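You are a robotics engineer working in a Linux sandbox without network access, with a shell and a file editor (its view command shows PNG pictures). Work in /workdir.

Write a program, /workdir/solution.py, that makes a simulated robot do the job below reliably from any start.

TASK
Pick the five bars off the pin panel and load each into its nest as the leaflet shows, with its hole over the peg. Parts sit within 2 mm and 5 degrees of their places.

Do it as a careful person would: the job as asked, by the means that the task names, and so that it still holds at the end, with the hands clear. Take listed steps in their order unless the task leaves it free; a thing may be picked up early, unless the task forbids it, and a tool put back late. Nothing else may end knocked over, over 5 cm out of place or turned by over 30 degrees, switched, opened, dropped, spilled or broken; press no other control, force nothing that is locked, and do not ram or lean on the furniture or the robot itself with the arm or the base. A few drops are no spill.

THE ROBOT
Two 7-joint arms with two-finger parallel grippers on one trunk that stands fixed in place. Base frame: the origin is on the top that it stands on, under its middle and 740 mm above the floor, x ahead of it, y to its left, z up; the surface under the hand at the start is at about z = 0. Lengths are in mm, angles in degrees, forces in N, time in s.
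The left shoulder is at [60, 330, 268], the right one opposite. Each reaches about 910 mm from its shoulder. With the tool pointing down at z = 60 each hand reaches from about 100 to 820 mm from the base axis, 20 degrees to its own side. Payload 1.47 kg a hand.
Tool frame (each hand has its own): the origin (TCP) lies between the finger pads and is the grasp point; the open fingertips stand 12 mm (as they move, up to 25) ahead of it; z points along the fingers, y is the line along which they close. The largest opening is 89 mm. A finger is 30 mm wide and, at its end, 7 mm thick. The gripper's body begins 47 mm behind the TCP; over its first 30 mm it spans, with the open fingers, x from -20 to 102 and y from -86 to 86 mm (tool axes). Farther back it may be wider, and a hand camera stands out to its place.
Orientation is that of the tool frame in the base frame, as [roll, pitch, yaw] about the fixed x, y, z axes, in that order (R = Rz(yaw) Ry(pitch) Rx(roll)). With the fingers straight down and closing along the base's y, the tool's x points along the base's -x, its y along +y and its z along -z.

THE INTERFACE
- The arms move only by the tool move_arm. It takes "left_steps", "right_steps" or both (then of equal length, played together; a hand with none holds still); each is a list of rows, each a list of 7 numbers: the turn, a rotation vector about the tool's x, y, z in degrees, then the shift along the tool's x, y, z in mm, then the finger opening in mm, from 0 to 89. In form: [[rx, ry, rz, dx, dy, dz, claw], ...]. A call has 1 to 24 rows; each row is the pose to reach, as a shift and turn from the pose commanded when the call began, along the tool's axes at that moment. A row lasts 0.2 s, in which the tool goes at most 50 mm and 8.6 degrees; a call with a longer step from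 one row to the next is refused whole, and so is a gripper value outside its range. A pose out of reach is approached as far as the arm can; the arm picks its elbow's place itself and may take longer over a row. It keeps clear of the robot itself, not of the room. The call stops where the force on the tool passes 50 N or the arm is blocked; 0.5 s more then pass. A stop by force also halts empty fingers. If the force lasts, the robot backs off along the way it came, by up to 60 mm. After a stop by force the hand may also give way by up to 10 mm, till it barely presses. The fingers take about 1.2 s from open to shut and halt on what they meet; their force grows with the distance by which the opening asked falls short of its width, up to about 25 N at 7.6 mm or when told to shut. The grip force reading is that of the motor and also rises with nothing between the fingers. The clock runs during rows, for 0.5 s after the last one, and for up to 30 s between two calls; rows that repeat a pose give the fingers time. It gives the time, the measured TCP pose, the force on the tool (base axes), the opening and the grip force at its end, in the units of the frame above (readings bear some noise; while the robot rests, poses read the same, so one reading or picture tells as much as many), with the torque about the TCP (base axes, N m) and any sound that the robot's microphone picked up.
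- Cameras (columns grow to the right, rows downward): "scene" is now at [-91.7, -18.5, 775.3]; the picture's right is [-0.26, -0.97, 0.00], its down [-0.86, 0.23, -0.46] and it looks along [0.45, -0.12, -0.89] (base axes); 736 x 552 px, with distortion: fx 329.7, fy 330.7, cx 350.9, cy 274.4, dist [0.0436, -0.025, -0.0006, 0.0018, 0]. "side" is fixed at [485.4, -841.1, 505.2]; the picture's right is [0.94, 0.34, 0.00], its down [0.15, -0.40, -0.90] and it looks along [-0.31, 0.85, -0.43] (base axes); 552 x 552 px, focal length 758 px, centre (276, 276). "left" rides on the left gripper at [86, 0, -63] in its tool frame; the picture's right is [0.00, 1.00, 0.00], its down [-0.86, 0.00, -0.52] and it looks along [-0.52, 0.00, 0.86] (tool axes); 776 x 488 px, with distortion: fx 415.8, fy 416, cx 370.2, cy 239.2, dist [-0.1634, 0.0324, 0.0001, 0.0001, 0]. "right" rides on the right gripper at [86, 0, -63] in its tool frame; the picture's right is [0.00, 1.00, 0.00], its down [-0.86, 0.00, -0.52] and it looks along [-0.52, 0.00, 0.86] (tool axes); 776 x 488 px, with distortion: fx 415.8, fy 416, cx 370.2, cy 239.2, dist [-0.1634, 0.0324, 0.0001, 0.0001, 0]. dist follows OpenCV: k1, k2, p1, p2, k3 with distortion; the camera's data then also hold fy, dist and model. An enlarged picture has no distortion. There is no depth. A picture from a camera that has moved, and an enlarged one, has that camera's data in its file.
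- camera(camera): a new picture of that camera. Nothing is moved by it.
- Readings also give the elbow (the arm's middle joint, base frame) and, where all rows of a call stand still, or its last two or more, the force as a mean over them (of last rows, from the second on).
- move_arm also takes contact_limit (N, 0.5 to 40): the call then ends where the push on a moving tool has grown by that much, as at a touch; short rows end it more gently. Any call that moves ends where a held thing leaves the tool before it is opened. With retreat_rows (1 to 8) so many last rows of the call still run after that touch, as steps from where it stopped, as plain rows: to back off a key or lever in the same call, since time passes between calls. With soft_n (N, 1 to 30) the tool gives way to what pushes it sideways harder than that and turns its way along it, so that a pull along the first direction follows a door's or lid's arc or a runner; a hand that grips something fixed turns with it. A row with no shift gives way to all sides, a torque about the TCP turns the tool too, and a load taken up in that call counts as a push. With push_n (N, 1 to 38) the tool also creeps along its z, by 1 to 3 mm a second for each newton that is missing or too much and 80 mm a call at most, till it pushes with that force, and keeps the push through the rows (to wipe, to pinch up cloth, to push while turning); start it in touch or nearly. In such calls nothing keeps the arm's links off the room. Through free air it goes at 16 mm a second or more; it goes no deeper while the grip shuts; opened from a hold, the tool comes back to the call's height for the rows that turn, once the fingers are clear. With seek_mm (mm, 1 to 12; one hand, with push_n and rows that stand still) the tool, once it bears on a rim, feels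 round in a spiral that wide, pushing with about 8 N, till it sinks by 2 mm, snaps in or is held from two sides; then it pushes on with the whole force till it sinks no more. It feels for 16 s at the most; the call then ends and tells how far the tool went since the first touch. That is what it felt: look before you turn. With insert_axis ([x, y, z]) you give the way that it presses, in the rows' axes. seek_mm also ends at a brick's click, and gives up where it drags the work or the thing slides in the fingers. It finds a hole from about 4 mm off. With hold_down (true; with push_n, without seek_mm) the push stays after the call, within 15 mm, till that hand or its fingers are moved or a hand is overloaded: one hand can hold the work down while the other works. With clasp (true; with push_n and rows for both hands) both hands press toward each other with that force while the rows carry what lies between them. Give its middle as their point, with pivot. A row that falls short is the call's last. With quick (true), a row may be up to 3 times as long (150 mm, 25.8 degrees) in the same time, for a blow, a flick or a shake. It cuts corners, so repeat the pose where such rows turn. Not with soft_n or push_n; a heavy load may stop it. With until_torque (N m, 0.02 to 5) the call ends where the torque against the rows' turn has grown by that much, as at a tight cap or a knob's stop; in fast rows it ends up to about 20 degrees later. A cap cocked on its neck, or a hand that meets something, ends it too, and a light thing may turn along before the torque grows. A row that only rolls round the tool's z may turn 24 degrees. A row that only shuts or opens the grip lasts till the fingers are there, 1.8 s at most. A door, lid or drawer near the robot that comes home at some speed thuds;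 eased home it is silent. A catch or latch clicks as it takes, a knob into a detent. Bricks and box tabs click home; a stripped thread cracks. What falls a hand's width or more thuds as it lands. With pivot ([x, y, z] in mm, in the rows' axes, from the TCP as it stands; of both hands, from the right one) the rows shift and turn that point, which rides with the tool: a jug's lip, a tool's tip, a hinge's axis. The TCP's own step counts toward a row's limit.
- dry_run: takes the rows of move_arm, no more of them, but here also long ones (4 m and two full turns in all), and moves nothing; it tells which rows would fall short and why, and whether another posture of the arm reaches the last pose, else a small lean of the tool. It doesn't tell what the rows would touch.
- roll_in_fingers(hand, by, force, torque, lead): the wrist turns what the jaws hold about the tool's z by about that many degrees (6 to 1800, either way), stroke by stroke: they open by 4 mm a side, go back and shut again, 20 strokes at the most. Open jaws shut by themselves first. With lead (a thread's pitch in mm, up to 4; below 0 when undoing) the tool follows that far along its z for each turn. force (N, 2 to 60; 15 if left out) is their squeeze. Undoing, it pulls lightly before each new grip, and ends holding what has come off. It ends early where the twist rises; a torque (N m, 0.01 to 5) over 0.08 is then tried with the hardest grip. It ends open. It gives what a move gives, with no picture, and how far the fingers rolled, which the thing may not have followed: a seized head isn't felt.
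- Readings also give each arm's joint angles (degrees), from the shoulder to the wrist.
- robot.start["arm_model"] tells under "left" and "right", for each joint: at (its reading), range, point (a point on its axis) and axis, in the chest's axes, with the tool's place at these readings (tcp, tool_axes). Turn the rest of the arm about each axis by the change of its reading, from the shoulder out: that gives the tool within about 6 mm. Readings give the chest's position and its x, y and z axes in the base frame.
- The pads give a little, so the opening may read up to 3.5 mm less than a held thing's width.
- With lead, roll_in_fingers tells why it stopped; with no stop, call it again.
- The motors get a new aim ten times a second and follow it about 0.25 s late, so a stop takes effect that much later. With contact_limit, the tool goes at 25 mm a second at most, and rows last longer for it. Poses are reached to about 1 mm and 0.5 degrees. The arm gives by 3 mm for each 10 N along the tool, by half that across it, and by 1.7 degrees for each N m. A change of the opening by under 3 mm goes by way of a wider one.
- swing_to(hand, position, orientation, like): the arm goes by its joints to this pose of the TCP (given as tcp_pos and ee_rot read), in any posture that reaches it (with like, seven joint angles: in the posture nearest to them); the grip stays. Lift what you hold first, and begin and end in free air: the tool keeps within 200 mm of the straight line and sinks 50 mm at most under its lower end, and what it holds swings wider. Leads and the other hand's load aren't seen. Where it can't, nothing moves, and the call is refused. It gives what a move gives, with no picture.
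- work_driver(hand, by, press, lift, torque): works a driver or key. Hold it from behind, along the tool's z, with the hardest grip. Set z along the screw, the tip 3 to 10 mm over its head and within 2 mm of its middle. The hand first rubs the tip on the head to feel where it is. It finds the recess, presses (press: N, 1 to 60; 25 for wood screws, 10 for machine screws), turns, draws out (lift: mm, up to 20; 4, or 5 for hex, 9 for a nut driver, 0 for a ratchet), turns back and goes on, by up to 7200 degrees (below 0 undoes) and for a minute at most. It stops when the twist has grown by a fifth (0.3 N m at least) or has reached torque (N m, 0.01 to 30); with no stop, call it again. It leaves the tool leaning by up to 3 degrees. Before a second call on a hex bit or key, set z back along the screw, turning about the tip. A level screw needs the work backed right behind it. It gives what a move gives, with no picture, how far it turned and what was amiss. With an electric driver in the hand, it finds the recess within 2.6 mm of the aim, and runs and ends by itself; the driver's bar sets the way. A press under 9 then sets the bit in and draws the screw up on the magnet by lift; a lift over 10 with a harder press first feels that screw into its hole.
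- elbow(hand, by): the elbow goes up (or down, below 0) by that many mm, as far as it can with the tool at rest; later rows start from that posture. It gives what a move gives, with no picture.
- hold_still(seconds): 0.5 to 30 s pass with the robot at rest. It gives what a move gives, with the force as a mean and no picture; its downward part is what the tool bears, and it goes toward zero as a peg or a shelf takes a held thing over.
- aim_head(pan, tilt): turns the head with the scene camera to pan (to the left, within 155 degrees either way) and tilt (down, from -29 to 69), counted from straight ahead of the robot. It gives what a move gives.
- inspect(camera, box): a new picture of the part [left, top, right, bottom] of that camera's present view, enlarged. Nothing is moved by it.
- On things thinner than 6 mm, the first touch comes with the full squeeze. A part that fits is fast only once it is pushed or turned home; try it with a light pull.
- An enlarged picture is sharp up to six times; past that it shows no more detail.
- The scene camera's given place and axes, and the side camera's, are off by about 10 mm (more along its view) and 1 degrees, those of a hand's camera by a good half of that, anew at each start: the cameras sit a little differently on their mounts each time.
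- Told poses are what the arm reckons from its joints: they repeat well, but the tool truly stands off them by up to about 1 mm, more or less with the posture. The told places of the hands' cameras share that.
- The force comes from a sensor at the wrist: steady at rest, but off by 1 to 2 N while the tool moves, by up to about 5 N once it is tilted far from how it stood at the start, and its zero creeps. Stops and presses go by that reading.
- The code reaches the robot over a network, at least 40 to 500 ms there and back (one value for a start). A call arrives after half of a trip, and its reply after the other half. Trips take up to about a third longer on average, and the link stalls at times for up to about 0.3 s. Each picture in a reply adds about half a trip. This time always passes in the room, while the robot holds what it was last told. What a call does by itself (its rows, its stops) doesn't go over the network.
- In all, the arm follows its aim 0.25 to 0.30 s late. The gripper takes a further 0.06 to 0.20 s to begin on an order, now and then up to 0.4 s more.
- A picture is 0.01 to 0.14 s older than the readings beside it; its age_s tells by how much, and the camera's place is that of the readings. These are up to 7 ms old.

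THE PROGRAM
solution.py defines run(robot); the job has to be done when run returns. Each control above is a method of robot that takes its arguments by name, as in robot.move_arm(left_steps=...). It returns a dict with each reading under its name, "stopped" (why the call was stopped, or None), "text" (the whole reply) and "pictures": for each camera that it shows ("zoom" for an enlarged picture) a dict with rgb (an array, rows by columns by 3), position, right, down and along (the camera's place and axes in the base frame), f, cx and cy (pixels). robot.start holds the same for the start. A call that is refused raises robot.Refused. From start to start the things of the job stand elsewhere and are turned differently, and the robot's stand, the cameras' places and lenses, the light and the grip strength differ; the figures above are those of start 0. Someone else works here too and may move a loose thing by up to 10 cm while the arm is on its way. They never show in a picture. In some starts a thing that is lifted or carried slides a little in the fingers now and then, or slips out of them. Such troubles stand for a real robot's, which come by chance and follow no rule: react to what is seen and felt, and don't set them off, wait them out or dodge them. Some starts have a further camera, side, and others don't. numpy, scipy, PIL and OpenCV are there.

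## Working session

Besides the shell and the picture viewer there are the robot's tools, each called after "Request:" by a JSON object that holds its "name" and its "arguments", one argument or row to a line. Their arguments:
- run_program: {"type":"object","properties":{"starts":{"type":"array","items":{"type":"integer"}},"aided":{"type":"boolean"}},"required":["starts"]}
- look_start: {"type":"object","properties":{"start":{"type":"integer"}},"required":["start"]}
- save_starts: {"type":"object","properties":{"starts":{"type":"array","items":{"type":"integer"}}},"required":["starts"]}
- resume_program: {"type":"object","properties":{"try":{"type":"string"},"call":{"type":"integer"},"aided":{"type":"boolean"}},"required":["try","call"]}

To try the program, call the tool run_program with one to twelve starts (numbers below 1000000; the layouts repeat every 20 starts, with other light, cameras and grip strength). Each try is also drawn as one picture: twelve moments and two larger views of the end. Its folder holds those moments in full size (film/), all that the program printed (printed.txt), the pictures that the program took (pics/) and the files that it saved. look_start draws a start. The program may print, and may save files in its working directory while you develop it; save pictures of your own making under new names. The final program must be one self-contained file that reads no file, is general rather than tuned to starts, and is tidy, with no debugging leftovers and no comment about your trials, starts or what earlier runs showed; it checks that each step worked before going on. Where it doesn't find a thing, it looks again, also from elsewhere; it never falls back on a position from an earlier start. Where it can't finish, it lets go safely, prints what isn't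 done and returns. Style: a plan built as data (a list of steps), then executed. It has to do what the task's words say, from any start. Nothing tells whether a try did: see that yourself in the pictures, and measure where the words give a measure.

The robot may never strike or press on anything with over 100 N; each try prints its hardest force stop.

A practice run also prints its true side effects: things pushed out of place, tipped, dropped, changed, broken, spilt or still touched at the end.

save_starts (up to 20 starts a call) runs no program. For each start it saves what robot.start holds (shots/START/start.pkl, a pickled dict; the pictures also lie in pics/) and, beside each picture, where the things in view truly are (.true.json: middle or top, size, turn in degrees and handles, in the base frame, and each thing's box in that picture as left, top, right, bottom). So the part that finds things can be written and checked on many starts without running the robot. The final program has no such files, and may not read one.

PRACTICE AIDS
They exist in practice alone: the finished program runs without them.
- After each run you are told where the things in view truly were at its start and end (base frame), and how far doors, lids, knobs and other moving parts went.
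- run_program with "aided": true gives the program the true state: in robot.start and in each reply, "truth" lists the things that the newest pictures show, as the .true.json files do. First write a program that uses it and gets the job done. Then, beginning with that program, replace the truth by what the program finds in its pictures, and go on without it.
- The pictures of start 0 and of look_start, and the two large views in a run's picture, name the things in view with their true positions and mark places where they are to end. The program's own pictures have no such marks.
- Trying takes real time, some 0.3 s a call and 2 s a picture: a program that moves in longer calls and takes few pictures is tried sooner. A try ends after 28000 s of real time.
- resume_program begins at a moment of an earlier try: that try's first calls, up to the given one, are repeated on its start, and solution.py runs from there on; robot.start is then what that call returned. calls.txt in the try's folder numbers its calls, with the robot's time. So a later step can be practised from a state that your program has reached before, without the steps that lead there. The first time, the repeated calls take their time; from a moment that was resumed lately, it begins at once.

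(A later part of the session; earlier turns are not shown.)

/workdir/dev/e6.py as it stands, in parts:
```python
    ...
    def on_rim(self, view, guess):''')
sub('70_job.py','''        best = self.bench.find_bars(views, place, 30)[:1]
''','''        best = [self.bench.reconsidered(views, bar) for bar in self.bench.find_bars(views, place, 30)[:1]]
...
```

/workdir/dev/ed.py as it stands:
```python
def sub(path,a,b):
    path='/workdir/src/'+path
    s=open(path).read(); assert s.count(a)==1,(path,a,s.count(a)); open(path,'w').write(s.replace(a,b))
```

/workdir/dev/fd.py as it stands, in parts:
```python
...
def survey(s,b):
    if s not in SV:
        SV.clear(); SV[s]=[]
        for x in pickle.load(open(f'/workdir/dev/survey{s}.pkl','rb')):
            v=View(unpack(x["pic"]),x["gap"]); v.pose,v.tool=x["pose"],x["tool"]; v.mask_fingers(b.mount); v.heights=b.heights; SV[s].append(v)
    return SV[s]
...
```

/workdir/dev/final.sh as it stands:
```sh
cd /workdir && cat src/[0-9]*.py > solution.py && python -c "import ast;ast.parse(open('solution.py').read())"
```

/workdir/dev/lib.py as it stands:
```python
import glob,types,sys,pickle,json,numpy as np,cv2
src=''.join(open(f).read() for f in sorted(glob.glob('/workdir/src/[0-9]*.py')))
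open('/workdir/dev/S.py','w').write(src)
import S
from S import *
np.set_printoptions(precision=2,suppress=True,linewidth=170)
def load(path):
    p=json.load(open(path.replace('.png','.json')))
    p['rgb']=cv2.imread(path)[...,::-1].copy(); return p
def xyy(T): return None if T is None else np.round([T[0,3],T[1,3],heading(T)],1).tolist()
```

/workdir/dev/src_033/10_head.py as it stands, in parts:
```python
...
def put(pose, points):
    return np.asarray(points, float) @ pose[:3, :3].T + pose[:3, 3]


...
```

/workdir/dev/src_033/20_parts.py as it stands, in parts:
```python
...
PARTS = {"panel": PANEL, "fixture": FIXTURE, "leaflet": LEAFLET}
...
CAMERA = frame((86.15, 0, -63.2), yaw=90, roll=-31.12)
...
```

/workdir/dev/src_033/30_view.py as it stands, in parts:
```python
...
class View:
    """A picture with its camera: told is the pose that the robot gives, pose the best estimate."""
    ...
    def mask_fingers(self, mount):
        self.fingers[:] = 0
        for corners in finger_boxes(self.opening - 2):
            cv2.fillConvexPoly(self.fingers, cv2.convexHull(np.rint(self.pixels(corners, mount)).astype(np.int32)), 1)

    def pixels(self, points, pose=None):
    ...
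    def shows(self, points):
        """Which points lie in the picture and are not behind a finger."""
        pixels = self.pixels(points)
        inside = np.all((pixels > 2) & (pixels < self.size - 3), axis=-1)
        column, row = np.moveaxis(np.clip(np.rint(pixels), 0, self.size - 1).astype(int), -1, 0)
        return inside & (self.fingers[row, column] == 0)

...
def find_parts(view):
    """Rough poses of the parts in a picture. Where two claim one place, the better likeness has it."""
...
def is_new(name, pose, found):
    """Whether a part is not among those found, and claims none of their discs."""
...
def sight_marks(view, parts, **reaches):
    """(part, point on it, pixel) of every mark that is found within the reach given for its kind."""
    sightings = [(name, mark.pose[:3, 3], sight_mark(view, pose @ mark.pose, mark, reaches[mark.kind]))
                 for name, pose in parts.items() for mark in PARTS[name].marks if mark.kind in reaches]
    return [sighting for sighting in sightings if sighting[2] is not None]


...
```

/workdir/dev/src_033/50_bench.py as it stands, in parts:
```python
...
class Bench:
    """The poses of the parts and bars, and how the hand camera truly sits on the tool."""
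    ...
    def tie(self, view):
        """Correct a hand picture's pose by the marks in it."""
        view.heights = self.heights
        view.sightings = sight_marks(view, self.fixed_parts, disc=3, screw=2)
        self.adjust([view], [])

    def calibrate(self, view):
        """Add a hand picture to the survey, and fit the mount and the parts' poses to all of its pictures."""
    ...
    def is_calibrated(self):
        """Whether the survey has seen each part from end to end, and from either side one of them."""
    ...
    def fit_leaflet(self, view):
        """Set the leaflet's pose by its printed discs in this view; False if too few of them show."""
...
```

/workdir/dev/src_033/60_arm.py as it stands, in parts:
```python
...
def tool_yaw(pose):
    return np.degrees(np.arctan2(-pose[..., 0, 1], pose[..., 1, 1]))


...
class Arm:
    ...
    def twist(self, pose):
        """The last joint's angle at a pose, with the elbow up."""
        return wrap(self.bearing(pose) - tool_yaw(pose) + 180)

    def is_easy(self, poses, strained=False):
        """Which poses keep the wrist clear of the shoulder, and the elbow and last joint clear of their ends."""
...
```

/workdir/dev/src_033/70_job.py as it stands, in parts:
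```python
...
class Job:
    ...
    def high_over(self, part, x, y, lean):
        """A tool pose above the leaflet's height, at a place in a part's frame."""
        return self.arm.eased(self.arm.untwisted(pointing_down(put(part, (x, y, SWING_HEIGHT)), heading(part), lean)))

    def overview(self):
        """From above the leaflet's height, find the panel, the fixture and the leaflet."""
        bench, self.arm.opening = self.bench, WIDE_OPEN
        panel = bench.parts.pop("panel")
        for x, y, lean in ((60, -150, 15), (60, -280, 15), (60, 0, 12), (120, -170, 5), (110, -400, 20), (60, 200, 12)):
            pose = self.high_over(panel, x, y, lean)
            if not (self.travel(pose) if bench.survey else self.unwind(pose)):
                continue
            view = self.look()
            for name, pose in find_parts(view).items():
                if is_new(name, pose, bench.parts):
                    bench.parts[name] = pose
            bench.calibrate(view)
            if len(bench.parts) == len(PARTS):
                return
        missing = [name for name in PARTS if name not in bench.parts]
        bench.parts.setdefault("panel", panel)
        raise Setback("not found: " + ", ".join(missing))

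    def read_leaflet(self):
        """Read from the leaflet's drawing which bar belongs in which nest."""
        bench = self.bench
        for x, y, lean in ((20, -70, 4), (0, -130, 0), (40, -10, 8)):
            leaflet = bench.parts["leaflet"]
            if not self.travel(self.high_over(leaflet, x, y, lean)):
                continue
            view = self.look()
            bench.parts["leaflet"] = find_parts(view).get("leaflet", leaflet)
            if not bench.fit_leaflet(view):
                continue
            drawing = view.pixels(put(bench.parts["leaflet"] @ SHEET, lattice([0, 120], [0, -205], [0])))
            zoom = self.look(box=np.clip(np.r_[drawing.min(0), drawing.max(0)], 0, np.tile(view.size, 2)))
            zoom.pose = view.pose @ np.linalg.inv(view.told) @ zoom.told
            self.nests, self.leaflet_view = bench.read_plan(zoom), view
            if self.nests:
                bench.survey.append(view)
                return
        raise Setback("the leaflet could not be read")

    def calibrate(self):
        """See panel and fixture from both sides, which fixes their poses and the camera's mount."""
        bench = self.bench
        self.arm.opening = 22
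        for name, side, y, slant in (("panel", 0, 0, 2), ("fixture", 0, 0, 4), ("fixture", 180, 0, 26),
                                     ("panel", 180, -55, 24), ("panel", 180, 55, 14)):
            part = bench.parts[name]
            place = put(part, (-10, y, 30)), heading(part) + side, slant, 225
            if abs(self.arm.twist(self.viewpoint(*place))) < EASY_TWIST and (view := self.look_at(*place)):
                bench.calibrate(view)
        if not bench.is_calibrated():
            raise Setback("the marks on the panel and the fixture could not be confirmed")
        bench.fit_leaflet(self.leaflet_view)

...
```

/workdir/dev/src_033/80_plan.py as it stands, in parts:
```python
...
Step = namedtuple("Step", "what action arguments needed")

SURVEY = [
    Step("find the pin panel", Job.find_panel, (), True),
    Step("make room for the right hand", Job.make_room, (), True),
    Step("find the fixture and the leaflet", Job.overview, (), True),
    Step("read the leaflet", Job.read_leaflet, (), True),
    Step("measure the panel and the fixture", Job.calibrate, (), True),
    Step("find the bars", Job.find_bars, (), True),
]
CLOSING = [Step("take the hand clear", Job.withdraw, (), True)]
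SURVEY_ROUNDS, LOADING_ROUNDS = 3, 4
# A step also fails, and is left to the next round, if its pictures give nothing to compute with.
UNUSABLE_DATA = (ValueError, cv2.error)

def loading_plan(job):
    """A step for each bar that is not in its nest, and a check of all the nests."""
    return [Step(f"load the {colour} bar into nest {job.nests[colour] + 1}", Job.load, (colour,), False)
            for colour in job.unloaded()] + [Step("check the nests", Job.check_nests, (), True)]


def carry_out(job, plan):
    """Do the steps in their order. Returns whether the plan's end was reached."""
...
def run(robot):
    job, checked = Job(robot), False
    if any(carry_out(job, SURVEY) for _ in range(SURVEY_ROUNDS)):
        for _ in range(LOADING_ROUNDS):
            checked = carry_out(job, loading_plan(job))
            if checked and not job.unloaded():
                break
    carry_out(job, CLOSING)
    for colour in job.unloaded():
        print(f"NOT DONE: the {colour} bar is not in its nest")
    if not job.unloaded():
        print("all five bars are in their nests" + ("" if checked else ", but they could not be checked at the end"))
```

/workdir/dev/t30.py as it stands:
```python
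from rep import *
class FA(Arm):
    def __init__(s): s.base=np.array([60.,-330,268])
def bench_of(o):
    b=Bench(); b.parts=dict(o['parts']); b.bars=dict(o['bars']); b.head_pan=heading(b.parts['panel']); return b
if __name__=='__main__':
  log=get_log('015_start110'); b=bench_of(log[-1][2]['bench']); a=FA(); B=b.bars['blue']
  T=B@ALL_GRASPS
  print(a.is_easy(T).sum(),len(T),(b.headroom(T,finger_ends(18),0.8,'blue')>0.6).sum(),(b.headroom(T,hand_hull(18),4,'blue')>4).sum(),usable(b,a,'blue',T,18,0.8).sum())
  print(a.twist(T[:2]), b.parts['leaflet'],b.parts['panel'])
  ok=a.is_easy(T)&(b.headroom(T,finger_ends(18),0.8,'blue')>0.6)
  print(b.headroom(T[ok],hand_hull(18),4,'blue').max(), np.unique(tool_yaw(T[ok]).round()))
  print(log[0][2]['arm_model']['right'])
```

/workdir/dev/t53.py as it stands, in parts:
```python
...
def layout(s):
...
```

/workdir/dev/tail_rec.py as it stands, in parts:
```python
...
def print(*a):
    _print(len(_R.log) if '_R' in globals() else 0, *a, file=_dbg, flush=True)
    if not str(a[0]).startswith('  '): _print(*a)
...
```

```bash
cd /workdir; ls runs/033_start173 runs/033_start173/pics | head -50; head -40 runs/033_start173/calls.txt | tr '\n' ';'; cat dev/sv.py; cat runs/033_start173/pics/$(ls runs/033_start173/pics | grep json | sed -n 6p)
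```

```text
runs/033_start173:
calls.txt
film
film.png
pics
printed.txt
solution.py

runs/033_start173/pics:
000_left.json
000_left.png
000_right.json
000_right.png
000_scene.json
000_scene.png
000_side.json
000_side.png
006_right.json
006_right.png
011_right.json
011_right.png
012_zoom.json
012_zoom.png
019_right.json
019_right.png
025_right.json
025_right.png
031_right.json
031_right.png
036_right.json
036_right.png
044_right.json
044_right.png
048_right.json
048_right.png
049_zoom.json
049_zoom.png
057_right.json
057_right.png
064_right.json
064_right.png
070_right.json
070_right.png
074_right.json
074_right.png
081_right.json
081_right.png
086_right.json
086_right.png
087_zoom.json
1 2.5 s aim_head;2 5.2 s move_arm;3 6.6 s move_arm;4 8.8 s swing_to;5 8.9 s camera;6 11.5 s elbow;7 11.6 s dry_run;8 12.8 s move_arm;9 12.8 s camera;10 13.3 s inspect;11 14.2 s elbow;12 14.3 s dry_run;13 19.5 s move_arm;14 19.6 s dry_run;15 23.2 s move_arm;16 23.2 s camera;17 23.9 s dry_run;18 29.1 s move_arm;19 29.1 s dry_run;20 31.1 s move_arm;21 31.2 s camera;22 32.0 s dry_run;23 37.2 s move_arm;24 37.2 s dry_run;25 41.2 s move_arm;26 41.3 s camera;27 42.9 s elbow;28 43.0 s dry_run;29 44.6 s move_arm;30 44.7 s camera;31 47.7 s aim_head;32 48.7 s move_arm;33 48.8 s dry_run;34 50.8 s move_arm;35 54.3 s swing_to;36 54.3 s camera;37 57.9 s elbow;38 57.9 s dry_run;39 59.1 s move_arm;40 59.2 s camera;from rep import *
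import time,warnings
def survey_of(run):
    log=get_log(run); k1=next((k for k,(n,kw,o) in enumerate(log) if not isinstance(o,str) and o.get('bench',{}).get('bars')),len(log)-1)
    o=log[k1][2]['bench']; b=Bench(); b.parts=dict(o['parts']); b.mount_error=o['mount']; b.head_pan=heading(b.parts['panel']); last=None
    for k,(n,kw,o) in enumerate(log[:k1]):
        if isinstance(o,str): continue
        if 'right_tcp_pos' in o and n!='dry_run': last=o
        if n=='camera' and kw['camera']=='right':
            v=View(unpack(list(o['pictures'].values())[0]),last['right_finger_gap']); v.tool=v.told@np.linalg.inv(CAMERA); v.tool[:3,3]=last['right_tcp_pos']
            v.pose=v.tool@b.mount; v.mask_fingers(b.mount); b.tie(v); b.survey.append(v)
    return b
if __name__=='__main__':
  for run in sys.argv[1:]:
    try: b=survey_of(run)
    except Exception as e: print(run,'skip',repr(e)); continue
    j=Job.__new__(Job); j.bench=b; j.last_seen={}; t=time.time(); j.find_bars(); t=time.time()-t
    tr=truth(int(run.split('start')[1])); out=[]
    for c in LOOKS:
        if c not in b.bars: out.append(c+' MISS'); continue
        B=b.bars[c]; e=B[:3,3]-tr[c]['centre']; dy=wrap(heading(B)-tr[c]['yaw']-90); tilt=np.degrees(np.arccos(min(1,B[2,2])))
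        out.append('ok' if np.abs(e).max()<1.8 and abs(dy)<1.5 and abs(tilt-tr[c]['tilt'])<2.5 else f'{c} BAD {e.round(1)} {dy:.1f} {tilt:.1f}')
    print(run,f'{t:.0f}s',out,flush=True)
{"position": [374.5, -204.1, 429.6], "right": [-0.8754, 0.4836, -0.0002], "down": [0.4302, 0.7789, 0.4564], "along": [0.2209, 0.3994, -0.8898], "f": 415.8, "cx": 370.2, "cy": 239.2, "fy": 416.0, "dist": [-0.1634, 0.0324, 0.0001, 0.0001, 0], "model": "radial", "age_s": 0.021}
```

View /workdir/runs/033_start173/film.png

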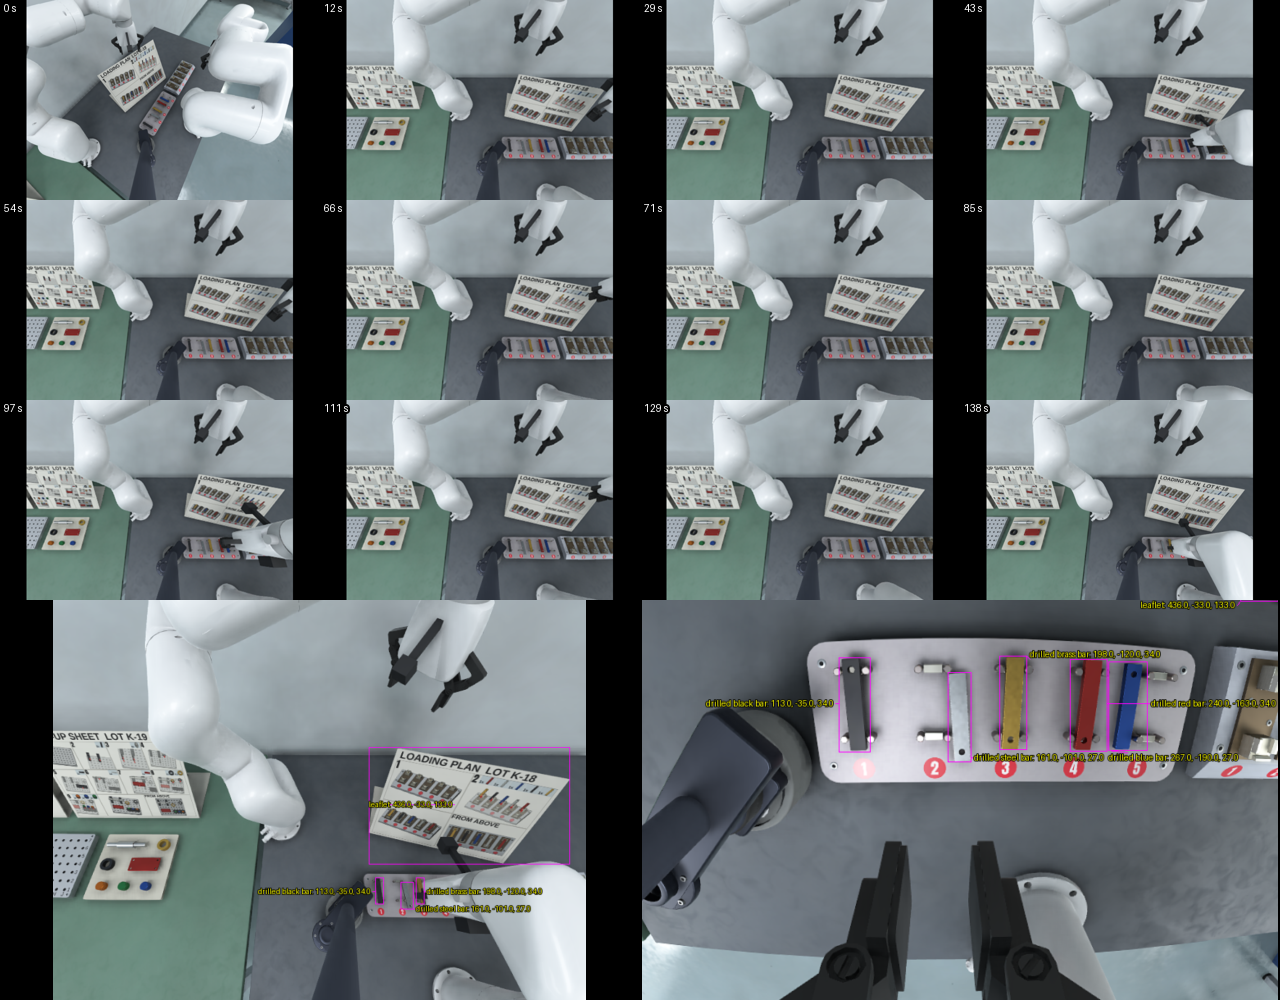

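```bash
cd /workdir/dev; cat > t65.py <<'EOF'
from lib import *
import warnings; warnings.simplefilter('ignore')
def mk(b,run,k,gap):
    v=View(load(f'/workdir/runs/{run}/pics/{k:03d}_right.png'),gap); v.tool=v.told@np.linalg.inv(CAMERA); v.pose=v.tool@b.mount; v.mask_fingers(b.mount); b.tie(v); return v
def show(b):
    for v in b.survey:
        for name in b.fixed_parts:
            ys=sorted(int(p[1]) for n,p,_ in v.sightings if n==name); print('     ',name,int(np.sign(v.tool[:3,0]@b.parts[name][:3,0])),len(ys),ys)
if __name__=='__main__':
    run='033_start173'; b=Bench(); tiles=[]
    v=mk(b,run,6,89); b.parts.update(find_parts(v)); print({n:xyy(p) for n,p in b.parts.items()}); b.calibrate(v); tiles.append(v.rgb)
    v=mk(b,run,11,89); b.fit_leaflet(v); b.survey.append(v); tiles.append(v.rgb)
    for k in (19,25,31,36):
        v=mk(b,run,k,22); b.calibrate(v); print(k,v.tool[:3,3],tool_yaw(v.tool),{n:xyy(p) for n,p in b.parts.items()},b.mount_error); tiles.append(v.rgb)
    show(b); print(b.is_calibrated())
    cv2.imwrite('../pics/a.png',cv2.resize(np.vstack([np.hstack(tiles[:3]),np.hstack(tiles[3:])])[...,::-1].astype(np.uint8),None,fx=.66,fy=.66,interpolation=cv2.INTER_AREA))
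EOF
python t65.py
```

```text
{'leaflet': [359.9, -83.8, 32.0], 'panel': [206.3, -120.7, 45.0], 'fixture': [424.6, -395.9, -141.1]}
19 [ 393.48 -421.09  169.28] -141.03492201157786 {'leaflet': [357.1, -80.6, 31.8], 'panel': [200.1, -118.4, 44.9], 'fixture': [424.6, -395.9, -141.1]} [ 1.72  0.55 -1.58  0.12  0.45  0.18]
25 [ 428.09 -392.57  178.39] 39.00133281136513 {'leaflet': [357.1, -80.6, 31.8], 'panel': [200.2, -118.1, 44.8], 'fixture': [424.6, -395.9, -141.1]} [ 1.62  1.06 -1.46  0.18  0.43  0.27]
31 [ 231.87 -164.04  178.25] -135.12644734553567 {'leaflet': [357.1, -80.6, 31.8], 'panel': [199.5, -118.7, 45.0], 'fixture': [424.6, -395.9, -141.1]} [ 1.16  1.21 -1.62  0.24  0.54  0.16]
36 [ 135.51 -104.96  177.21] -134.6269667262097 {'leaflet': [357.1, -80.6, 31.8], 'panel': [199.4, -118.9, 45.0], 'fixture': [424.6, -395.9, -141.1]} [ 0.94  1.28 -1.49  0.26  0.58  0.14]
      panel -1 5 [-120, -60, 0, 60, 120]
      fixture 1 0 []
      panel -1 1 [120]
      fixture 1 0 []
      panel 1 2 [-146, -146]
      fixture -1 0 []
      panel -1 2 [-146, -146]
      fixture 1 0 []
      panel 1 9 [-146, -146, -120, -60, 0, 60, 120, 146, 146]
      fixture -1 0 []
      panel 1 9 [-146, -146, -120, -60, 0, 60, 120, 146, 146]
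      fixture -1 0 []
False
```

View /workdir/pics/a.png

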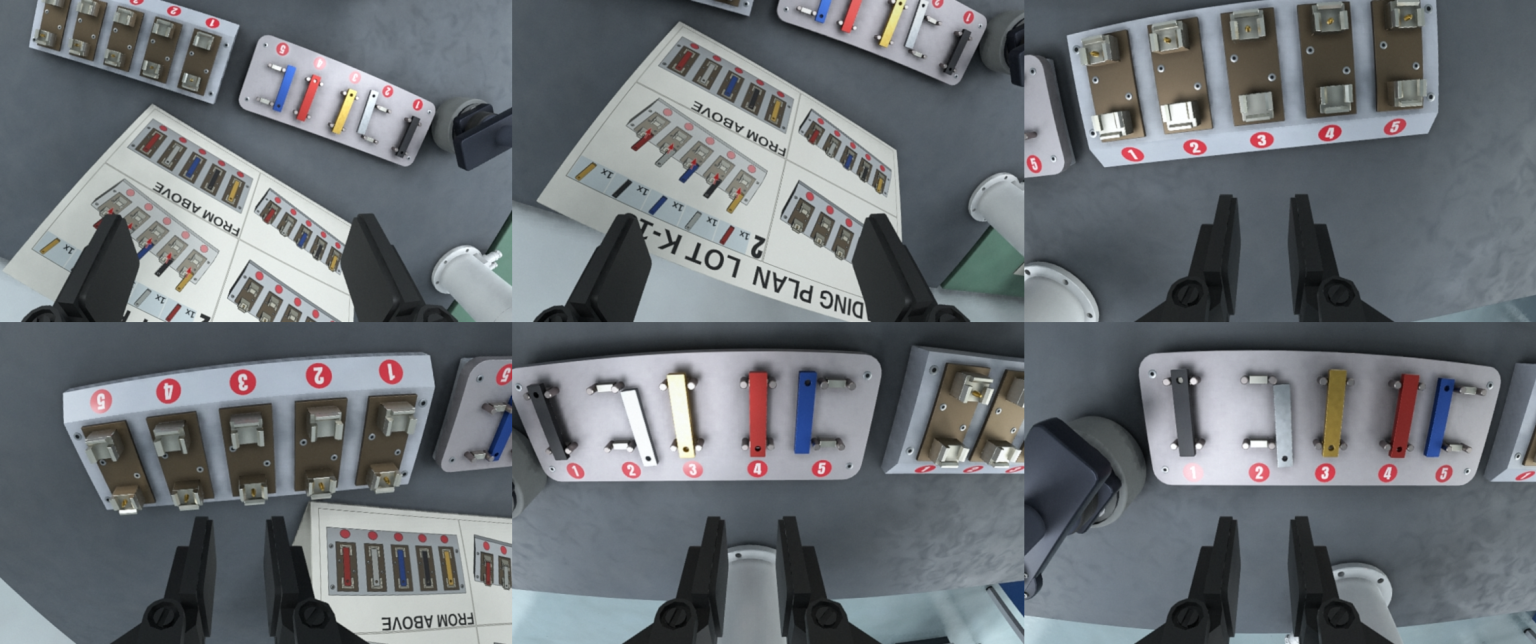

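```bash
cd /workdir/dev; cat > t66.py <<'EOF'
from lib import *
import warnings,os; warnings.simplefilter('ignore')
for d in sorted(glob.glob('/workdir/runs/0[123]*')):
    fs=sorted(glob.glob(d+'/pics/*_right.png'))
    if len(fs)<8 or int(os.path.basename(d)[:3])<18 or int(os.path.basename(d)[:3]) in (29,30,31,32): continue
    p=load(fs[1])
    if p['position'][2]<400: continue
    v=View(p,89); v.mask_fingers(CAMERA)
    f=find_parts(v)
    print(os.path.basename(d),{n:(xyy(T),len(sight_marks(v,{n:T},disc=8))) for n,T in sorted(f.items())},flush=True)
EOF
python t66.py
```

```text
020_start100 {'fixture': ([204.8, -276.0, 0.1], 5), 'leaflet': ([427.3, -155.8, -5.7], 8), 'panel': ([201.5, 79.3, 0.0], 5)}
020_start110 {'fixture': ([202.0, -369.0, -0.1], 5), 'leaflet': ([309.9, -224.4, -12.5], 14), 'panel': ([200.0, -19.3, -0.2], 5)}
021_start105 {'fixture': ([412.9, -399.7, 45.0], 4), 'leaflet': ([351.6, -197.9, 55.1], 15), 'panel': ([161.3, -152.8, 45.0], 5)}
021_start106 {'fixture': ([209.8, -378.4, 0.1], 5), 'leaflet': ([410.8, -326.0, 16.0], 12), 'panel': ([206.2, -26.7, 0.1], 5)}
021_start114 {'fixture': ([225.8, -368.1, 0.3], 5), 'leaflet': ([444.0, -368.1, 17.1], 9), 'panel': ([221.6, -22.8, 0.2], 5)}
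021_start115 {'fixture': ([209.0, -275.1, 0.5], 5), 'leaflet': ([361.2, -207.3, -7.3], 15), 'panel': ([202.7, 72.0, 0.3], 4)}
021_start116 {'fixture': ([413.9, -405.1, 44.7], 3), 'leaflet': ([426.2, -265.6, 35.8], 15), 'panel': ([162.1, -156.4, 44.7], 5)}
021_start117 {'fixture': ([218.7, -370.1, -0.1], 5), 'leaflet': ([348.5, -255.6, 5.0], 15), 'panel': ([216.6, -21.4, -0.2], 5)}
021_start118 {'fixture': ([414.1, -405.0, 45.4], 5), 'leaflet': ([400.4, -178.6, 51.1], 14), 'panel': ([158.8, -157.3, 45.3], 5)}
021_start119 {'fixture': ([209.5, -265.3, -0.0], 5), 'leaflet': ([382.0, -48.8, -11.9], 12), 'panel': ([206.9, 76.3, -0.1], 5)}
022_start117 {'fixture': ([218.5, -370.6, -0.3], 5), 'leaflet': ([348.4, -255.8, 5.0], 15), 'panel': ([216.5, -21.6, -0.2], 5)}
022_start120 {'fixture': ([216.5, -277.6, 0.1], 5), 'leaflet': ([440.2, -158.9, -5.9], 9), 'panel': ([213.7, 77.3, -0.0], 5)}
022_start121 {'fixture': ([405.0, -409.9, 46.4], 2), 'leaflet': ([349.5, -181.9, 41.0], 15), 'panel': ([149.1, -160.3, 44.7], 5)}
026_start122 {'fixture': ([413.7, -394.7, 44.7], 5), 'leaflet': ([394.3, -196.5, 61.9], 14), 'panel': ([171.8, -152.7, 44.1], 5)}
026_start124 {'fixture': ([208.9, -269.6, 0.1], 5), 'leaflet': ([391.7, -119.0, -11.3], 13), 'panel': ([204.8, 77.3, 0.1], 5)}
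026_start126 {'fixture': ([211.5, -376.9, -0.1], 5), 'leaflet': ([408.4, -327.2, 16.1], 12), 'panel': ([208.5, -30.5, 0.0], 5)}
026_start133 {'fixture': ([444.4, -358.5, 44.8], 3), 'leaflet': ([352.5, -82.6, 31.1], 13), 'panel': ([200.3, -116.8, 44.6], 5)}
027_start123 {'fixture': ([411.1, -400.7, 45.6], 2), 'leaflet': ([333.1, -179.6, 40.3], 15), 'panel': ([155.9, -155.1, 45.6], 5)}
027_start125 {'fixture': ([410.9, -400.9, 45.4], 2), 'leaflet': ([348.4, -206.0, 55.1], 14), 'panel': ([162.6, -159.3, 45.2], 5)}
027_start127 {'fixture': ([417.2, -394.4, 44.3], 4), 'leaflet': ([355.8, -185.8, 31.3], 15), 'panel': ([176.0, -153.1, 43.8], 4)}
027_start128 {'fixture': ([407.0, -393.9, 45.2], 5), 'leaflet': ([357.6, -125.1, 45.2], 12), 'panel': ([157.2, -150.2, 45.2], 5)}
027_start129 {'fixture': ([208.1, -274.9, 1.0], 5), 'leaflet': ([388.4, -167.4, -2.1], 15), 'panel': ([199.3, 79.6, 0.9], 5)}
027_start130 {'fixture': ([206.6, -388.4, 0.0], 5), 'leaflet': ([329.2, -232.6, -12.6], 10), 'panel': ([203.9, -20.3, -0.1], 4)}
027_start131 {'fixture': ([198.5, -284.8, -0.6], 5), 'leaflet': ([369.5, -136.3, -14.2], 12), 'panel': ([199.1, 73.5, -0.5], 5)}
027_start132 {'fixture': ([209.3, -378.7, -0.2], 5), 'leaflet': ([417.9, -280.5, 13.5], 13), 'panel': ([207.4, -31.0, -0.2], 5)}
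027_start134 {'fixture': ([208.5, -381.9, 0.4], 5), 'leaflet': ([429.7, -347.3, 17.3], 10), 'panel': ([202.6, -30.0, 0.4], 5)}
027_start135 {'fixture': ([212.2, -267.0, 0.0], 5), 'leaflet': ([359.2, -202.3, -8.5], 11), 'panel': ([209.1, 69.1, -0.1], 4)}
027_start136 {'fixture': ([402.1, -388.5, 44.4], 5), 'leaflet': ([414.2, -257.5, 34.8], 15), 'panel': ([157.9, -143.8, 44.4], 5)}
027_start137 {'fixture': ([205.5, -371.8, -0.5], 5), 'leaflet': ([336.8, -259.5, 4.0], 15), 'panel': ([205.9, -22.3, -0.5], 5)}
028_start145 {'fixture': ([411.2, -404.0, 45.0], 4), 'leaflet': ([348.9, -203.0, 55.1], 13), 'panel': ([159.6, -157.8, 45.1], 5)}
028_start146 {'fixture': ([213.9, -381.0, 0.5], 5), 'leaflet': ([411.2, -326.5, 16.6], 12), 'panel': ([208.4, -31.7, 0.5], 5)}
028_start150 {'fixture': ([220.1, -371.6, -0.5], 5), 'leaflet': ([324.4, -232.3, -12.6], 15), 'panel': ([220.8, -30.0, -0.5], 5)}
028_start151 {'fixture': ([208.3, -276.7, -0.3], 5), 'leaflet': ([373.5, -130.6, -13.4], 14), 'panel': ([206.9, 73.5, -0.3], 5)}
028_start154 {'fixture': ([216.0, -372.6, -0.1], 5), 'leaflet': ([432.6, -306.9, 15.3], 8), 'panel': ([213.5, -19.2, 0.1], 5)}
028_start157 {'fixture': ([206.3, -373.8, 0.2], 5), 'leaflet': ([330.9, -260.4, 5.9], 15), 'panel': ([202.2, -31.5, 0.2], 5)}
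033_start161 {'fixture': ([412.8, -410.9, 45.3], 5), 'leaflet': ([353.1, -180.5, 41.9], 13), 'panel': ([157.1, -161.4, 45.0], 5)}
033_start162 {'fixture': ([412.8, -406.1, 44.7], 5), 'leaflet': ([392.3, -204.7, 62.3], 15), 'panel': ([166.6, -162.5, 44.7], 5)}
033_start166 {'fixture': ([203.2, -376.6, -0.5], 5), 'leaflet': ([408.5, -325.2, 15.2], 12), 'panel': ([203.3, -20.9, -0.4], 5)}
033_start170 {'fixture': ([214.4, -375.1, -0.1], 5), 'leaflet': ([325.4, -229.2, -12.5], 15), 'panel': ([212.5, -22.8, -0.3], 5)}
033_start171 {'fixture': ([197.0, -273.4, -0.7], 5), 'leaflet': ([357.5, -132.2, -14.2], 15), 'panel': ([198.8, 72.4, -0.9], 5)}
033_start173 {'fixture': ([424.6, -395.9, -141.1], 0), 'leaflet': ([359.9, -83.8, 32.0], 13), 'panel': ([206.3, -120.7, 45.0], 5)}
```

```bash
cd /workdir/dev; cat > t67.py <<'EOF'
from t53 import *
a=FA(); j=Job.__new__(Job); j.arm=a
p=load('/workdir/runs/033_start173/pics/006_right.png')
for s in (0,6,1,13):
    b=layout(s)
    for x,y,lean in ((60,-150,15),(40,-150,15),(20,-150,15),(60,-280,15),(20,-280,15),(60,-280,5),(60,-190,15),(60,-110,15),(35,-190,15),(35,-110,15)):
        T=j.high_over(b.parts['panel'],x,y,lean); v=View(p,89); v.pose=T@CAMERA; v.mask_fingers(CAMERA); out=[]
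        for n in ('panel','fixture','leaflet'):
            D=np.array([(b.parts[n]@m.pose)[:3,3] for m in PARTS[n].marks if m.kind=='disc']); px=v.pixels(D)
            out.append((int(v.shows(D).sum()),int(np.minimum(px,v.size-px).min())))
        print(s,(x,y,lean),out,'twist %.0f tilt %.0f'%(a.twist(T),np.degrees(np.arccos(-T[2,2]))),a.is_easy(T[None],True))
EOF
python t67.py
```

```text
0 (60, -150, 15) [(5, 69), (5, 67), (9, -39)] twist -137 tilt 15 [ True]
0 (40, -150, 15) [(5, 90), (5, 71), (8, -52)] twist -134 tilt 15 [ True]
0 (20, -150, 15) [(5, 111), (5, 73), (7, -64)] twist -132 tilt 15 [ True]
0 (60, -280, 15) [(5, 44), (5, 61), (9, -5)] twist -149 tilt 15 [ True]
0 (20, -280, 15) [(5, 49), (5, 105), (8, -44)] twist -149 tilt 15 [ True]
0 (60, -280, 5) [(3, 0), (3, -3), (12, 41)] twist -148 tilt 5 [ True]
0 (60, -190, 15) [(5, 70), (5, 67), (9, -36)] twist -141 tilt 15 [ True]
0 (60, -110, 15) [(5, 69), (5, 39), (8, -40)] twist -132 tilt 15 [ True]
0 (35, -190, 15) [(5, 96), (5, 93), (9, -53)] twist -139 tilt 15 [ True]
0 (35, -110, 15) [(5, 96), (5, 41), (7, -56)] twist -130 tilt 15 [ True]
6 (60, -150, 15) [(5, 67), (5, 67), (11, 18)] twist -148 tilt 15 [ True]
6 (40, -150, 15) [(5, 90), (5, 71), (11, 5)] twist -148 tilt 15 [ True]
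6 (20, -150, 15) [(5, 111), (5, 73), (6, -9)] twist -146 tilt 15 [ True]
6 (60, -280, 15) [(1, -81), (5, 56), (12, 66)] twist -154 tilt 15 [ True]
6 (20, -280, 15) [(3, -37), (5, 93), (12, 35)] twist -155 tilt 15 [ True]
6 (60, -280, 5) [(0, -128), (4, -12), (13, 103)] twist -150 tilt 5 [ True]
6 (60, -190, 15) [(5, 37), (5, 75), (13, 17)] twist -150 tilt 15 [ True]
6 (60, -110, 15) [(5, 69), (5, 39), (12, 21)] twist -144 tilt 15 [ True]
6 (35, -190, 15) [(5, 72), (5, 98), (11, -1)] twist -149 tilt 15 [ True]
6 (35, -110, 15) [(5, 96), (5, 41), (8, 1)] twist -141 tilt 15 [ True]
1 (60, -150, 15) [(5, 82), (5, 3), (15, 14)] twist 151 tilt 15 [ True]
1 (40, -150, 15) [(5, 101), (5, 28), (14, 0)] twist 151 tilt 15 [ True]
1 (20, -150, 15) [(5, 120), (5, 53), (13, -11)] twist 150 tilt 15 [ True]
1 (60, -280, 15) [(5, 44), (5, 66), (11, 61)] twist 144 tilt 15 [ True]
1 (20, -280, 15) [(5, 49), (5, 108), (9, 28)] twist 141 tilt 15 [ True]
1 (60, -280, 5) [(5, 9), (2, 0), (13, 99)] twist 140 tilt 5 [ True]
1 (60, -190, 15) [(5, 83), (5, 38), (13, 25)] twist 149 tilt 15 [ True]
1 (60, -110, 15) [(5, 74), (2, -40), (15, 14)] twist 152 tilt 15 [ True]
1 (35, -190, 15) [(5, 106), (5, 71), (13, 10)] twist 149 tilt 15 [ True]
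1 (35, -110, 15) [(5, 98), (4, -11), (14, -3)] twist 152 tilt 15 [ True]
13 (60, -150, 15) [(5, 84), (4, -8), (13, -26)] twist 151 tilt 15 [ True]
13 (40, -150, 15) [(5, 103), (5, 15), (12, -38)] twist 151 tilt 15 [ True]
13 (20, -150, 15) [(5, 122), (5, 39), (11, -49)] twist 151 tilt 15 [ True]
13 (60, -280, 15) [(5, 43), (5, 66), (10, 30)] twist 148 tilt 15 [ True]
13 (20, -280, 15) [(5, 49), (5, 108), (9, 1)] twist 145 tilt 15 [ True]
13 (60, -280, 5) [(5, 9), (2, -1), (14, 80)] twist 145 tilt 5 [ True]
13 (60, -190, 15) [(5, 87), (5, 24), (11, -16)] twist 150 tilt 15 [ True]
13 (60, -110, 15) [(5, 75), (2, -48), (13, -27)] twist 152 tilt 15 [ True]
13 (35, -190, 15) [(5, 111), (5, 55), (10, -30)] twist 150 tilt 15 [ True]
13 (35, -110, 15) [(5, 99), (3, -21), (12, -42)] twist 152 tilt 15 [ True]
```

```bash
cd /workdir/dev; cat > e7.py <<'EOF'
from ed import sub
sub('70_job.py','''    def overview(self):''','''    def overview(self, aside):''')
sub('70_job.py','''        for x, y, lean in ((60, -150, 15), (60, -280, 15), (60, 0, 12), (120, -170, 5), (110, -400, 20), (60, 200, 12)):
            pose = self.high_over(panel, x, y, lean)
''','''        for x, y, lean in ((48, -175, 15), (60, -280, 15), (60, 0, 12), (120, -170, 5), (110, -400, 20), (60, 200, 12)):
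            pose = self.high_over(panel, x, y + aside, lean)
''')
sub('70_job.py','''                if is_new(name, pose, bench.parts):
''','''                if is_new(name, pose, bench.parts) and len(sight_marks(view, {name: pose}, disc=8)) >= 3:
''')
sub('70_job.py','''    def read_leaflet(self):''','''    def read_leaflet(self, aside):''')
sub('70_job.py','''self.high_over(leaflet, x, y, lean)''','''self.high_over(leaflet, x, y + aside, lean)''')
sub('70_job.py','''    def calibrate(self):''','''    def calibrate(self, aside):''')
sub('70_job.py','''put(part, (-10, y, 30))''','''put(part, (-10, y + aside, 30))''')
sub('80_plan.py','''SURVEY = [
    Step("find the pin panel", Job.find_panel, (), True),
    Step("make room for the right hand", Job.make_room, (), True),
    Step("find the fixture and the leaflet", Job.overview, (), True),
    Step("read the leaflet", Job.read_leaflet, (), True),
    Step("measure the panel and the fixture", Job.calibrate, (), True),
    Step("find the bars", Job.find_bars, (), True),
]
CLOSING = [Step("take the hand clear", Job.withdraw, (), True)]
SURVEY_ROUNDS, LOADING_ROUNDS = 3, 4
''','''CLOSING = [Step("take the hand clear", Job.withdraw, (), True)]
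SURVEY_SHIFTS, LOADING_ROUNDS = (0, -35, 35, -70), 4
''')
sub('80_plan.py','''def loading_plan(job):''','''def survey_plan(aside):
    """The steps that find and measure everything, with the hand's viewpoints shifted aside by so much."""
    return [
        Step("find the pin panel", Job.find_panel, (), True),
        Step("make room for the right hand", Job.make_room, (), True),
        Step("find the fixture and the leaflet", Job.overview, (aside,), True),
        Step("read the leaflet", Job.read_leaflet, (aside,), True),
        Step("measure the panel and the fixture", Job.calibrate, (aside,), True),
        Step("find the bars", Job.find_bars, (), True),
    ]


def loading_plan(job):''')
sub('80_plan.py','''carry_out(job, SURVEY) for _ in range(SURVEY_ROUNDS)''','''carry_out(job, survey_plan(aside)) for aside in SURVEY_SHIFTS''')
EOF
python e7.py; awk 'length>120{print FILENAME": "FNR}' ../src/*.py; grep -n "def calibrate" -A14 ../src/50_bench.py
```

```text
31:    def calibrate(self, view):
32-        """Add a hand picture to the survey, and fit the mount and the parts' poses to all of its pictures."""
33-        self.survey.append(view)
34-        found = find_parts(view)
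35-        seeming = {name: found[name] if name in found and np.linalg.norm(between(pose, found[name])) < 48 else pose
36-                   for name, pose in self.fixed_parts.items()}
37-        view.sightings = sight_marks(view, seeming, disc=22)
38-        self.adjust(self.survey, list(seeming))
39-        for each in self.survey:
40-            each.mask_fingers(self.mount)
41-            each.sightings = sight_marks(each, self.fixed_parts, disc=3, screw=2.5)
42-        self.adjust(self.survey, list(seeming))
43-
44-    def adjust(self, views, free_parts):
45-        """Bundle adjustment of the views' poses and, if parts are free, of those and the mount."""
```

```bash
cd /workdir; sh dev/final.sh; cp -r src dev/src_034; md5sum solution.py
```

```text
c5fb90c996a4e2b40490d614c76ac149  solution.py
```

Request:
{"name": "run_program", "arguments": {
  "starts": [193,163,164,172,165,169]
}}

```text
start 193: the program ran to its end; ended at 348 s after 245 calls; force stops 0; side effects: none; picture: runs/034_start193/film.png
truly, at the start (base frame, mm): drilled brass bar middle [198.0, -120.0, 34.0], turned 135.0 degrees; drilled black bar middle [113.0, -35.0, 34.0], turned -45.0 degrees; drilled blue bar middle [267.0, -190.0, 27.0], turned -44.0 degrees; drilled steel bar middle [161.0, -101.0, 27.0], turned 139.0 degrees; drilled red bar middle [240.0, -163.0, 34.0], turned 135.0 degrees; leaflet middle [436.0, -33.0, 133.0], turned -59.0 degrees
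truly, at the end (base frame, mm): drilled brass bar middle [363.0, -281.0, 49.0], turned -45.0 degrees; drilled black bar middle [405.0, -323.0, 49.0], turned -45.0 degrees; drilled blue bar middle [447.0, -366.0, 49.0], turned -45.0 degrees; drilled steel bar middle [490.0, -408.0, 49.0], turned -45.0 degrees; drilled red bar middle [533.0, -450.0, 49.0], turned -45.0 degrees; leaflet middle [436.0, -33.0, 133.0], turned -59.0 degrees
all five bars are in their nests

start 163: the program ran to its end; ended at 438 s after 301 calls; force stops 0; side effects: none; picture: runs/034_start163/film.png
truly, at the start (base frame, mm): drilled brass bar middle [168.0, -182.0, 27.0], turned 125.0 degrees; drilled black bar middle [78.0, -71.0, 34.0], turned -45.0 degrees; drilled blue bar middle [255.0, -232.0, 34.0], turned -44.0 degrees; drilled steel bar middle [102.0, -94.0, 27.0], turned 131.0 degrees; drilled red bar middle [210.0, -222.0, 27.0], turned 141.0 degrees; leaflet middle [410.0, -121.0, 133.0], turned -50.0 degrees
truly, at the end (base frame, mm): drilled brass bar middle [328.0, -316.0, 49.0], turned -45.0 degrees; drilled black bar middle [370.0, -358.0, 49.0], turned -45.0 degrees; drilled blue bar middle [412.0, -401.0, 49.0], turned -45.0 degrees; drilled steel bar middle [455.0, -443.0, 49.0], turned -45.0 degrees; drilled red bar middle [497.0, -486.0, 49.0], turned -45.0 degrees; leaflet middle [410.0, -121.0, 133.0], turned -50.0 degrees
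all five bars are in their nests

start 164: the program ran to its end; ended at 420 s after 288 calls; force stops 0; side effects: none; picture: runs/034_start164/film.png
truly, at the start (base frame, mm): drilled brass bar middle [205.0, 75.0, 34.0], turned 90.0 degrees; drilled black bar middle [212.0, 169.0, 27.0], turned -84.0 degrees; drilled blue bar middle [196.0, -19.0, 27.0], turned -95.0 degrees; drilled steel bar middle [205.0, 135.0, 34.0], turned 90.0 degrees; drilled red bar middle [205.0, 36.0, 27.0], turned 91.0 degrees; leaflet middle [489.0, -142.0, 133.0], turned -102.0 degrees
truly, at the end (base frame, mm): drilled brass bar middle [209.0, -155.0, 49.0], turned -90.0 degrees; drilled black bar middle [209.0, -215.0, 49.0], turned -90.0 degrees; drilled blue bar middle [208.0, -275.0, 49.0], turned -90.0 degrees; drilled steel bar middle [208.0, -335.0, 49.0], turned -90.0 degrees; drilled red bar middle [208.0, -395.0, 49.0], turned -90.0 degrees; leaflet middle [489.0, -142.0, 133.0], turned -102.0 degrees
the red bar has left the fingers; trying again
all five bars are in their nests

start 172: the program ran to its end; ended at 858 s after 391 calls; force stops 0; side effects: none; picture: runs/034_start172/film.png
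truly, at the start (base frame, mm): drilled brass bar middle [205.0, -25.0, 34.0], turned 90.0 degrees; drilled black bar middle [205.0, 95.0, 34.0], turned -90.0 degrees; drilled blue bar middle [205.0, -145.0, 34.0], turned -90.0 degrees; drilled steel bar middle [192.0, 55.0, 27.0], turned 75.0 degrees; drilled red bar middle [205.0, -85.0, 34.0], turned 90.0 degrees; leaflet middle [512.0, -254.0, 133.0], turned -78.0 degrees
truly, at the end (base frame, mm): drilled brass bar middle [208.0, -255.0, 49.0], turned -90.0 degrees; drilled black bar middle [208.0, -315.0, 49.0], turned -90.0 degrees; drilled blue bar middle [208.0, -375.0, 49.0], turned -90.0 degrees; drilled steel bar middle [209.0, -435.0, 49.0], turned -90.0 degrees; drilled red bar middle [208.0, -495.0, 49.0], turned -90.0 degrees; leaflet middle [512.0, -254.0, 133.0], turned -78.0 degrees
the brass bar has left the fingers; trying again
the brass bar has left the fingers; trying again
stopped in row 1 (right hand): the held thing left the tool; the commanded pose is now the measured one; trying again
all five bars are in their nests

start 165: the program ran to its end; ended at 611 s after 355 calls; force stops 0; side effects: none; picture: runs/034_start165/film.png
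truly, at the start (base frame, mm): drilled brass bar middle [139.0, -145.0, 27.0], turned 130.0 degrees; drilled black bar middle [78.0, -71.0, 34.0], turned -45.0 degrees; drilled blue bar middle [235.0, -214.0, 27.0], turned -39.0 degrees; drilled steel bar middle [100.0, -96.0, 27.0], turned 131.0 degrees; drilled red bar middle [207.0, -196.0, 34.0], turned 133.0 degrees; leaflet middle [407.0, -123.0, 133.0], turned -36.0 degrees
truly, at the end (base frame, mm): drilled brass bar middle [328.0, -316.0, 49.0], turned 135.0 degrees; drilled black bar middle [370.0, -359.0, 49.0], turned -45.0 degrees; drilled blue bar middle [412.0, -401.0, 49.0], turned -45.0 degrees; drilled steel bar middle [455.0, -443.0, 49.0], turned -45.0 degrees; drilled red bar middle [498.0, -486.0, 49.0], turned -45.0 degrees; leaflet middle [407.0, -123.0, 133.0], turned -36.0 degrees
the steel bar has left the fingers; trying again
the steel bar has left the fingers; trying again
the brass bar has left the fingers; trying again
all five bars are in their nests

start 169: the program ran to its end; ended at 933 s after 434 calls; force stops 0; side effects: none; picture: runs/034_start169/film.png
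truly, at the start (base frame, mm): drilled brass bar middle [216.0, 75.0, 34.0], turned 90.0 degrees; drilled black bar middle [205.0, 195.0, 34.0], turned -90.0 degrees; drilled blue bar middle [205.0, -45.0, 34.0], turned -90.0 degrees; drilled steel bar middle [205.0, 135.0, 34.0], turned 90.0 degrees; drilled red bar middle [205.0, 15.0, 34.0], turned 90.0 degrees; leaflet middle [481.0, -174.0, 133.0], turned -93.0 degrees
truly, at the end (base frame, mm): drilled brass bar middle [209.0, -155.0, 49.0], turned -90.0 degrees; drilled black bar middle [208.0, -215.0, 49.0], turned -90.0 degrees; drilled blue bar middle [208.0, -275.0, 49.0], turned -90.0 degrees; drilled steel bar middle [207.0, -335.0, 49.0], turned 90.0 degrees; drilled red bar middle [208.0, -395.0, 49.0], turned -90.0 degrees; leaflet middle [481.0, -174.0, 133.0], turned -93.0 degrees
the steel bar has left the fingers; trying again
the steel bar has left the fingers; trying again
the steel bar has left the fingers; trying again
stopped in row 1 (right hand): the held thing left the tool; the commanded pose is now the measured one; trying again
the steel bar has left the fingers; trying again
stopped in row 1 (right hand): the held thing left the tool; the commanded pose is now the measured one; trying again
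all five bars are in their nests
```

View /workdir/runs/034_start169/film.png

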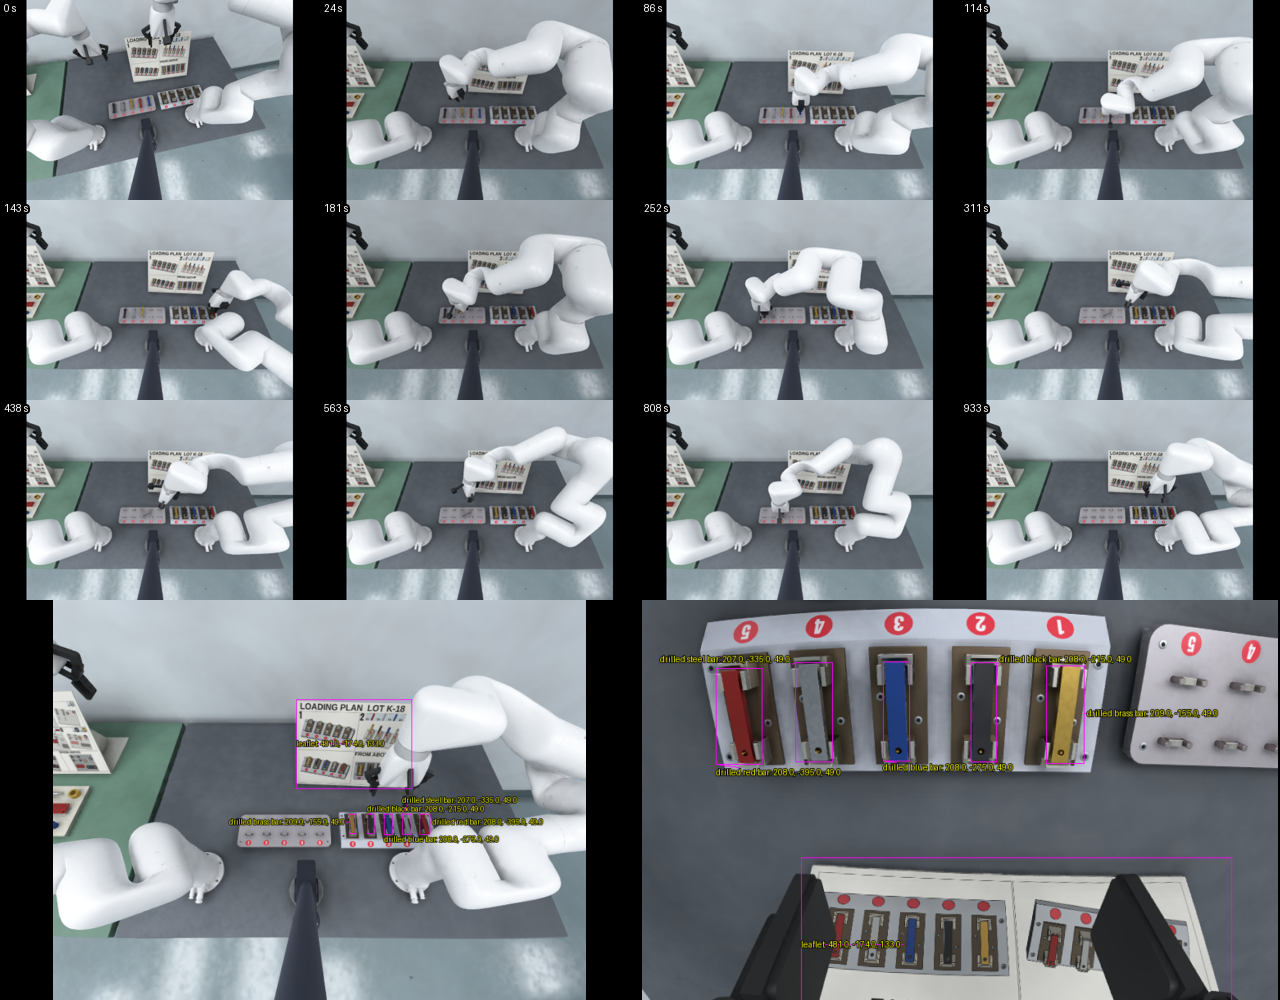

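```bash
cd /workdir; cat > dev/ends.py <<'EOF'
import glob,sys,cv2,numpy as np
tiles=[]
for d in sorted(glob.glob(f'/workdir/runs/{sys.argv[1]}_*')):
    im=cv2.imread(sorted(glob.glob(d+'/pics/*_right.png'))[-1])[:300]
    cv2.putText(im,d.split('/')[-1],(5,290),0,0.7,(0,255,255),2); tiles.append(im)
while len(tiles)%2: tiles.append(0*tiles[0])
cv2.imwrite('/workdir/pics/ends.png',np.vstack([np.hstack(tiles[k:k+2]) for k in range(0,len(tiles),2)]))
EOF
python dev/ends.py 034
```

```text
(no output)
```

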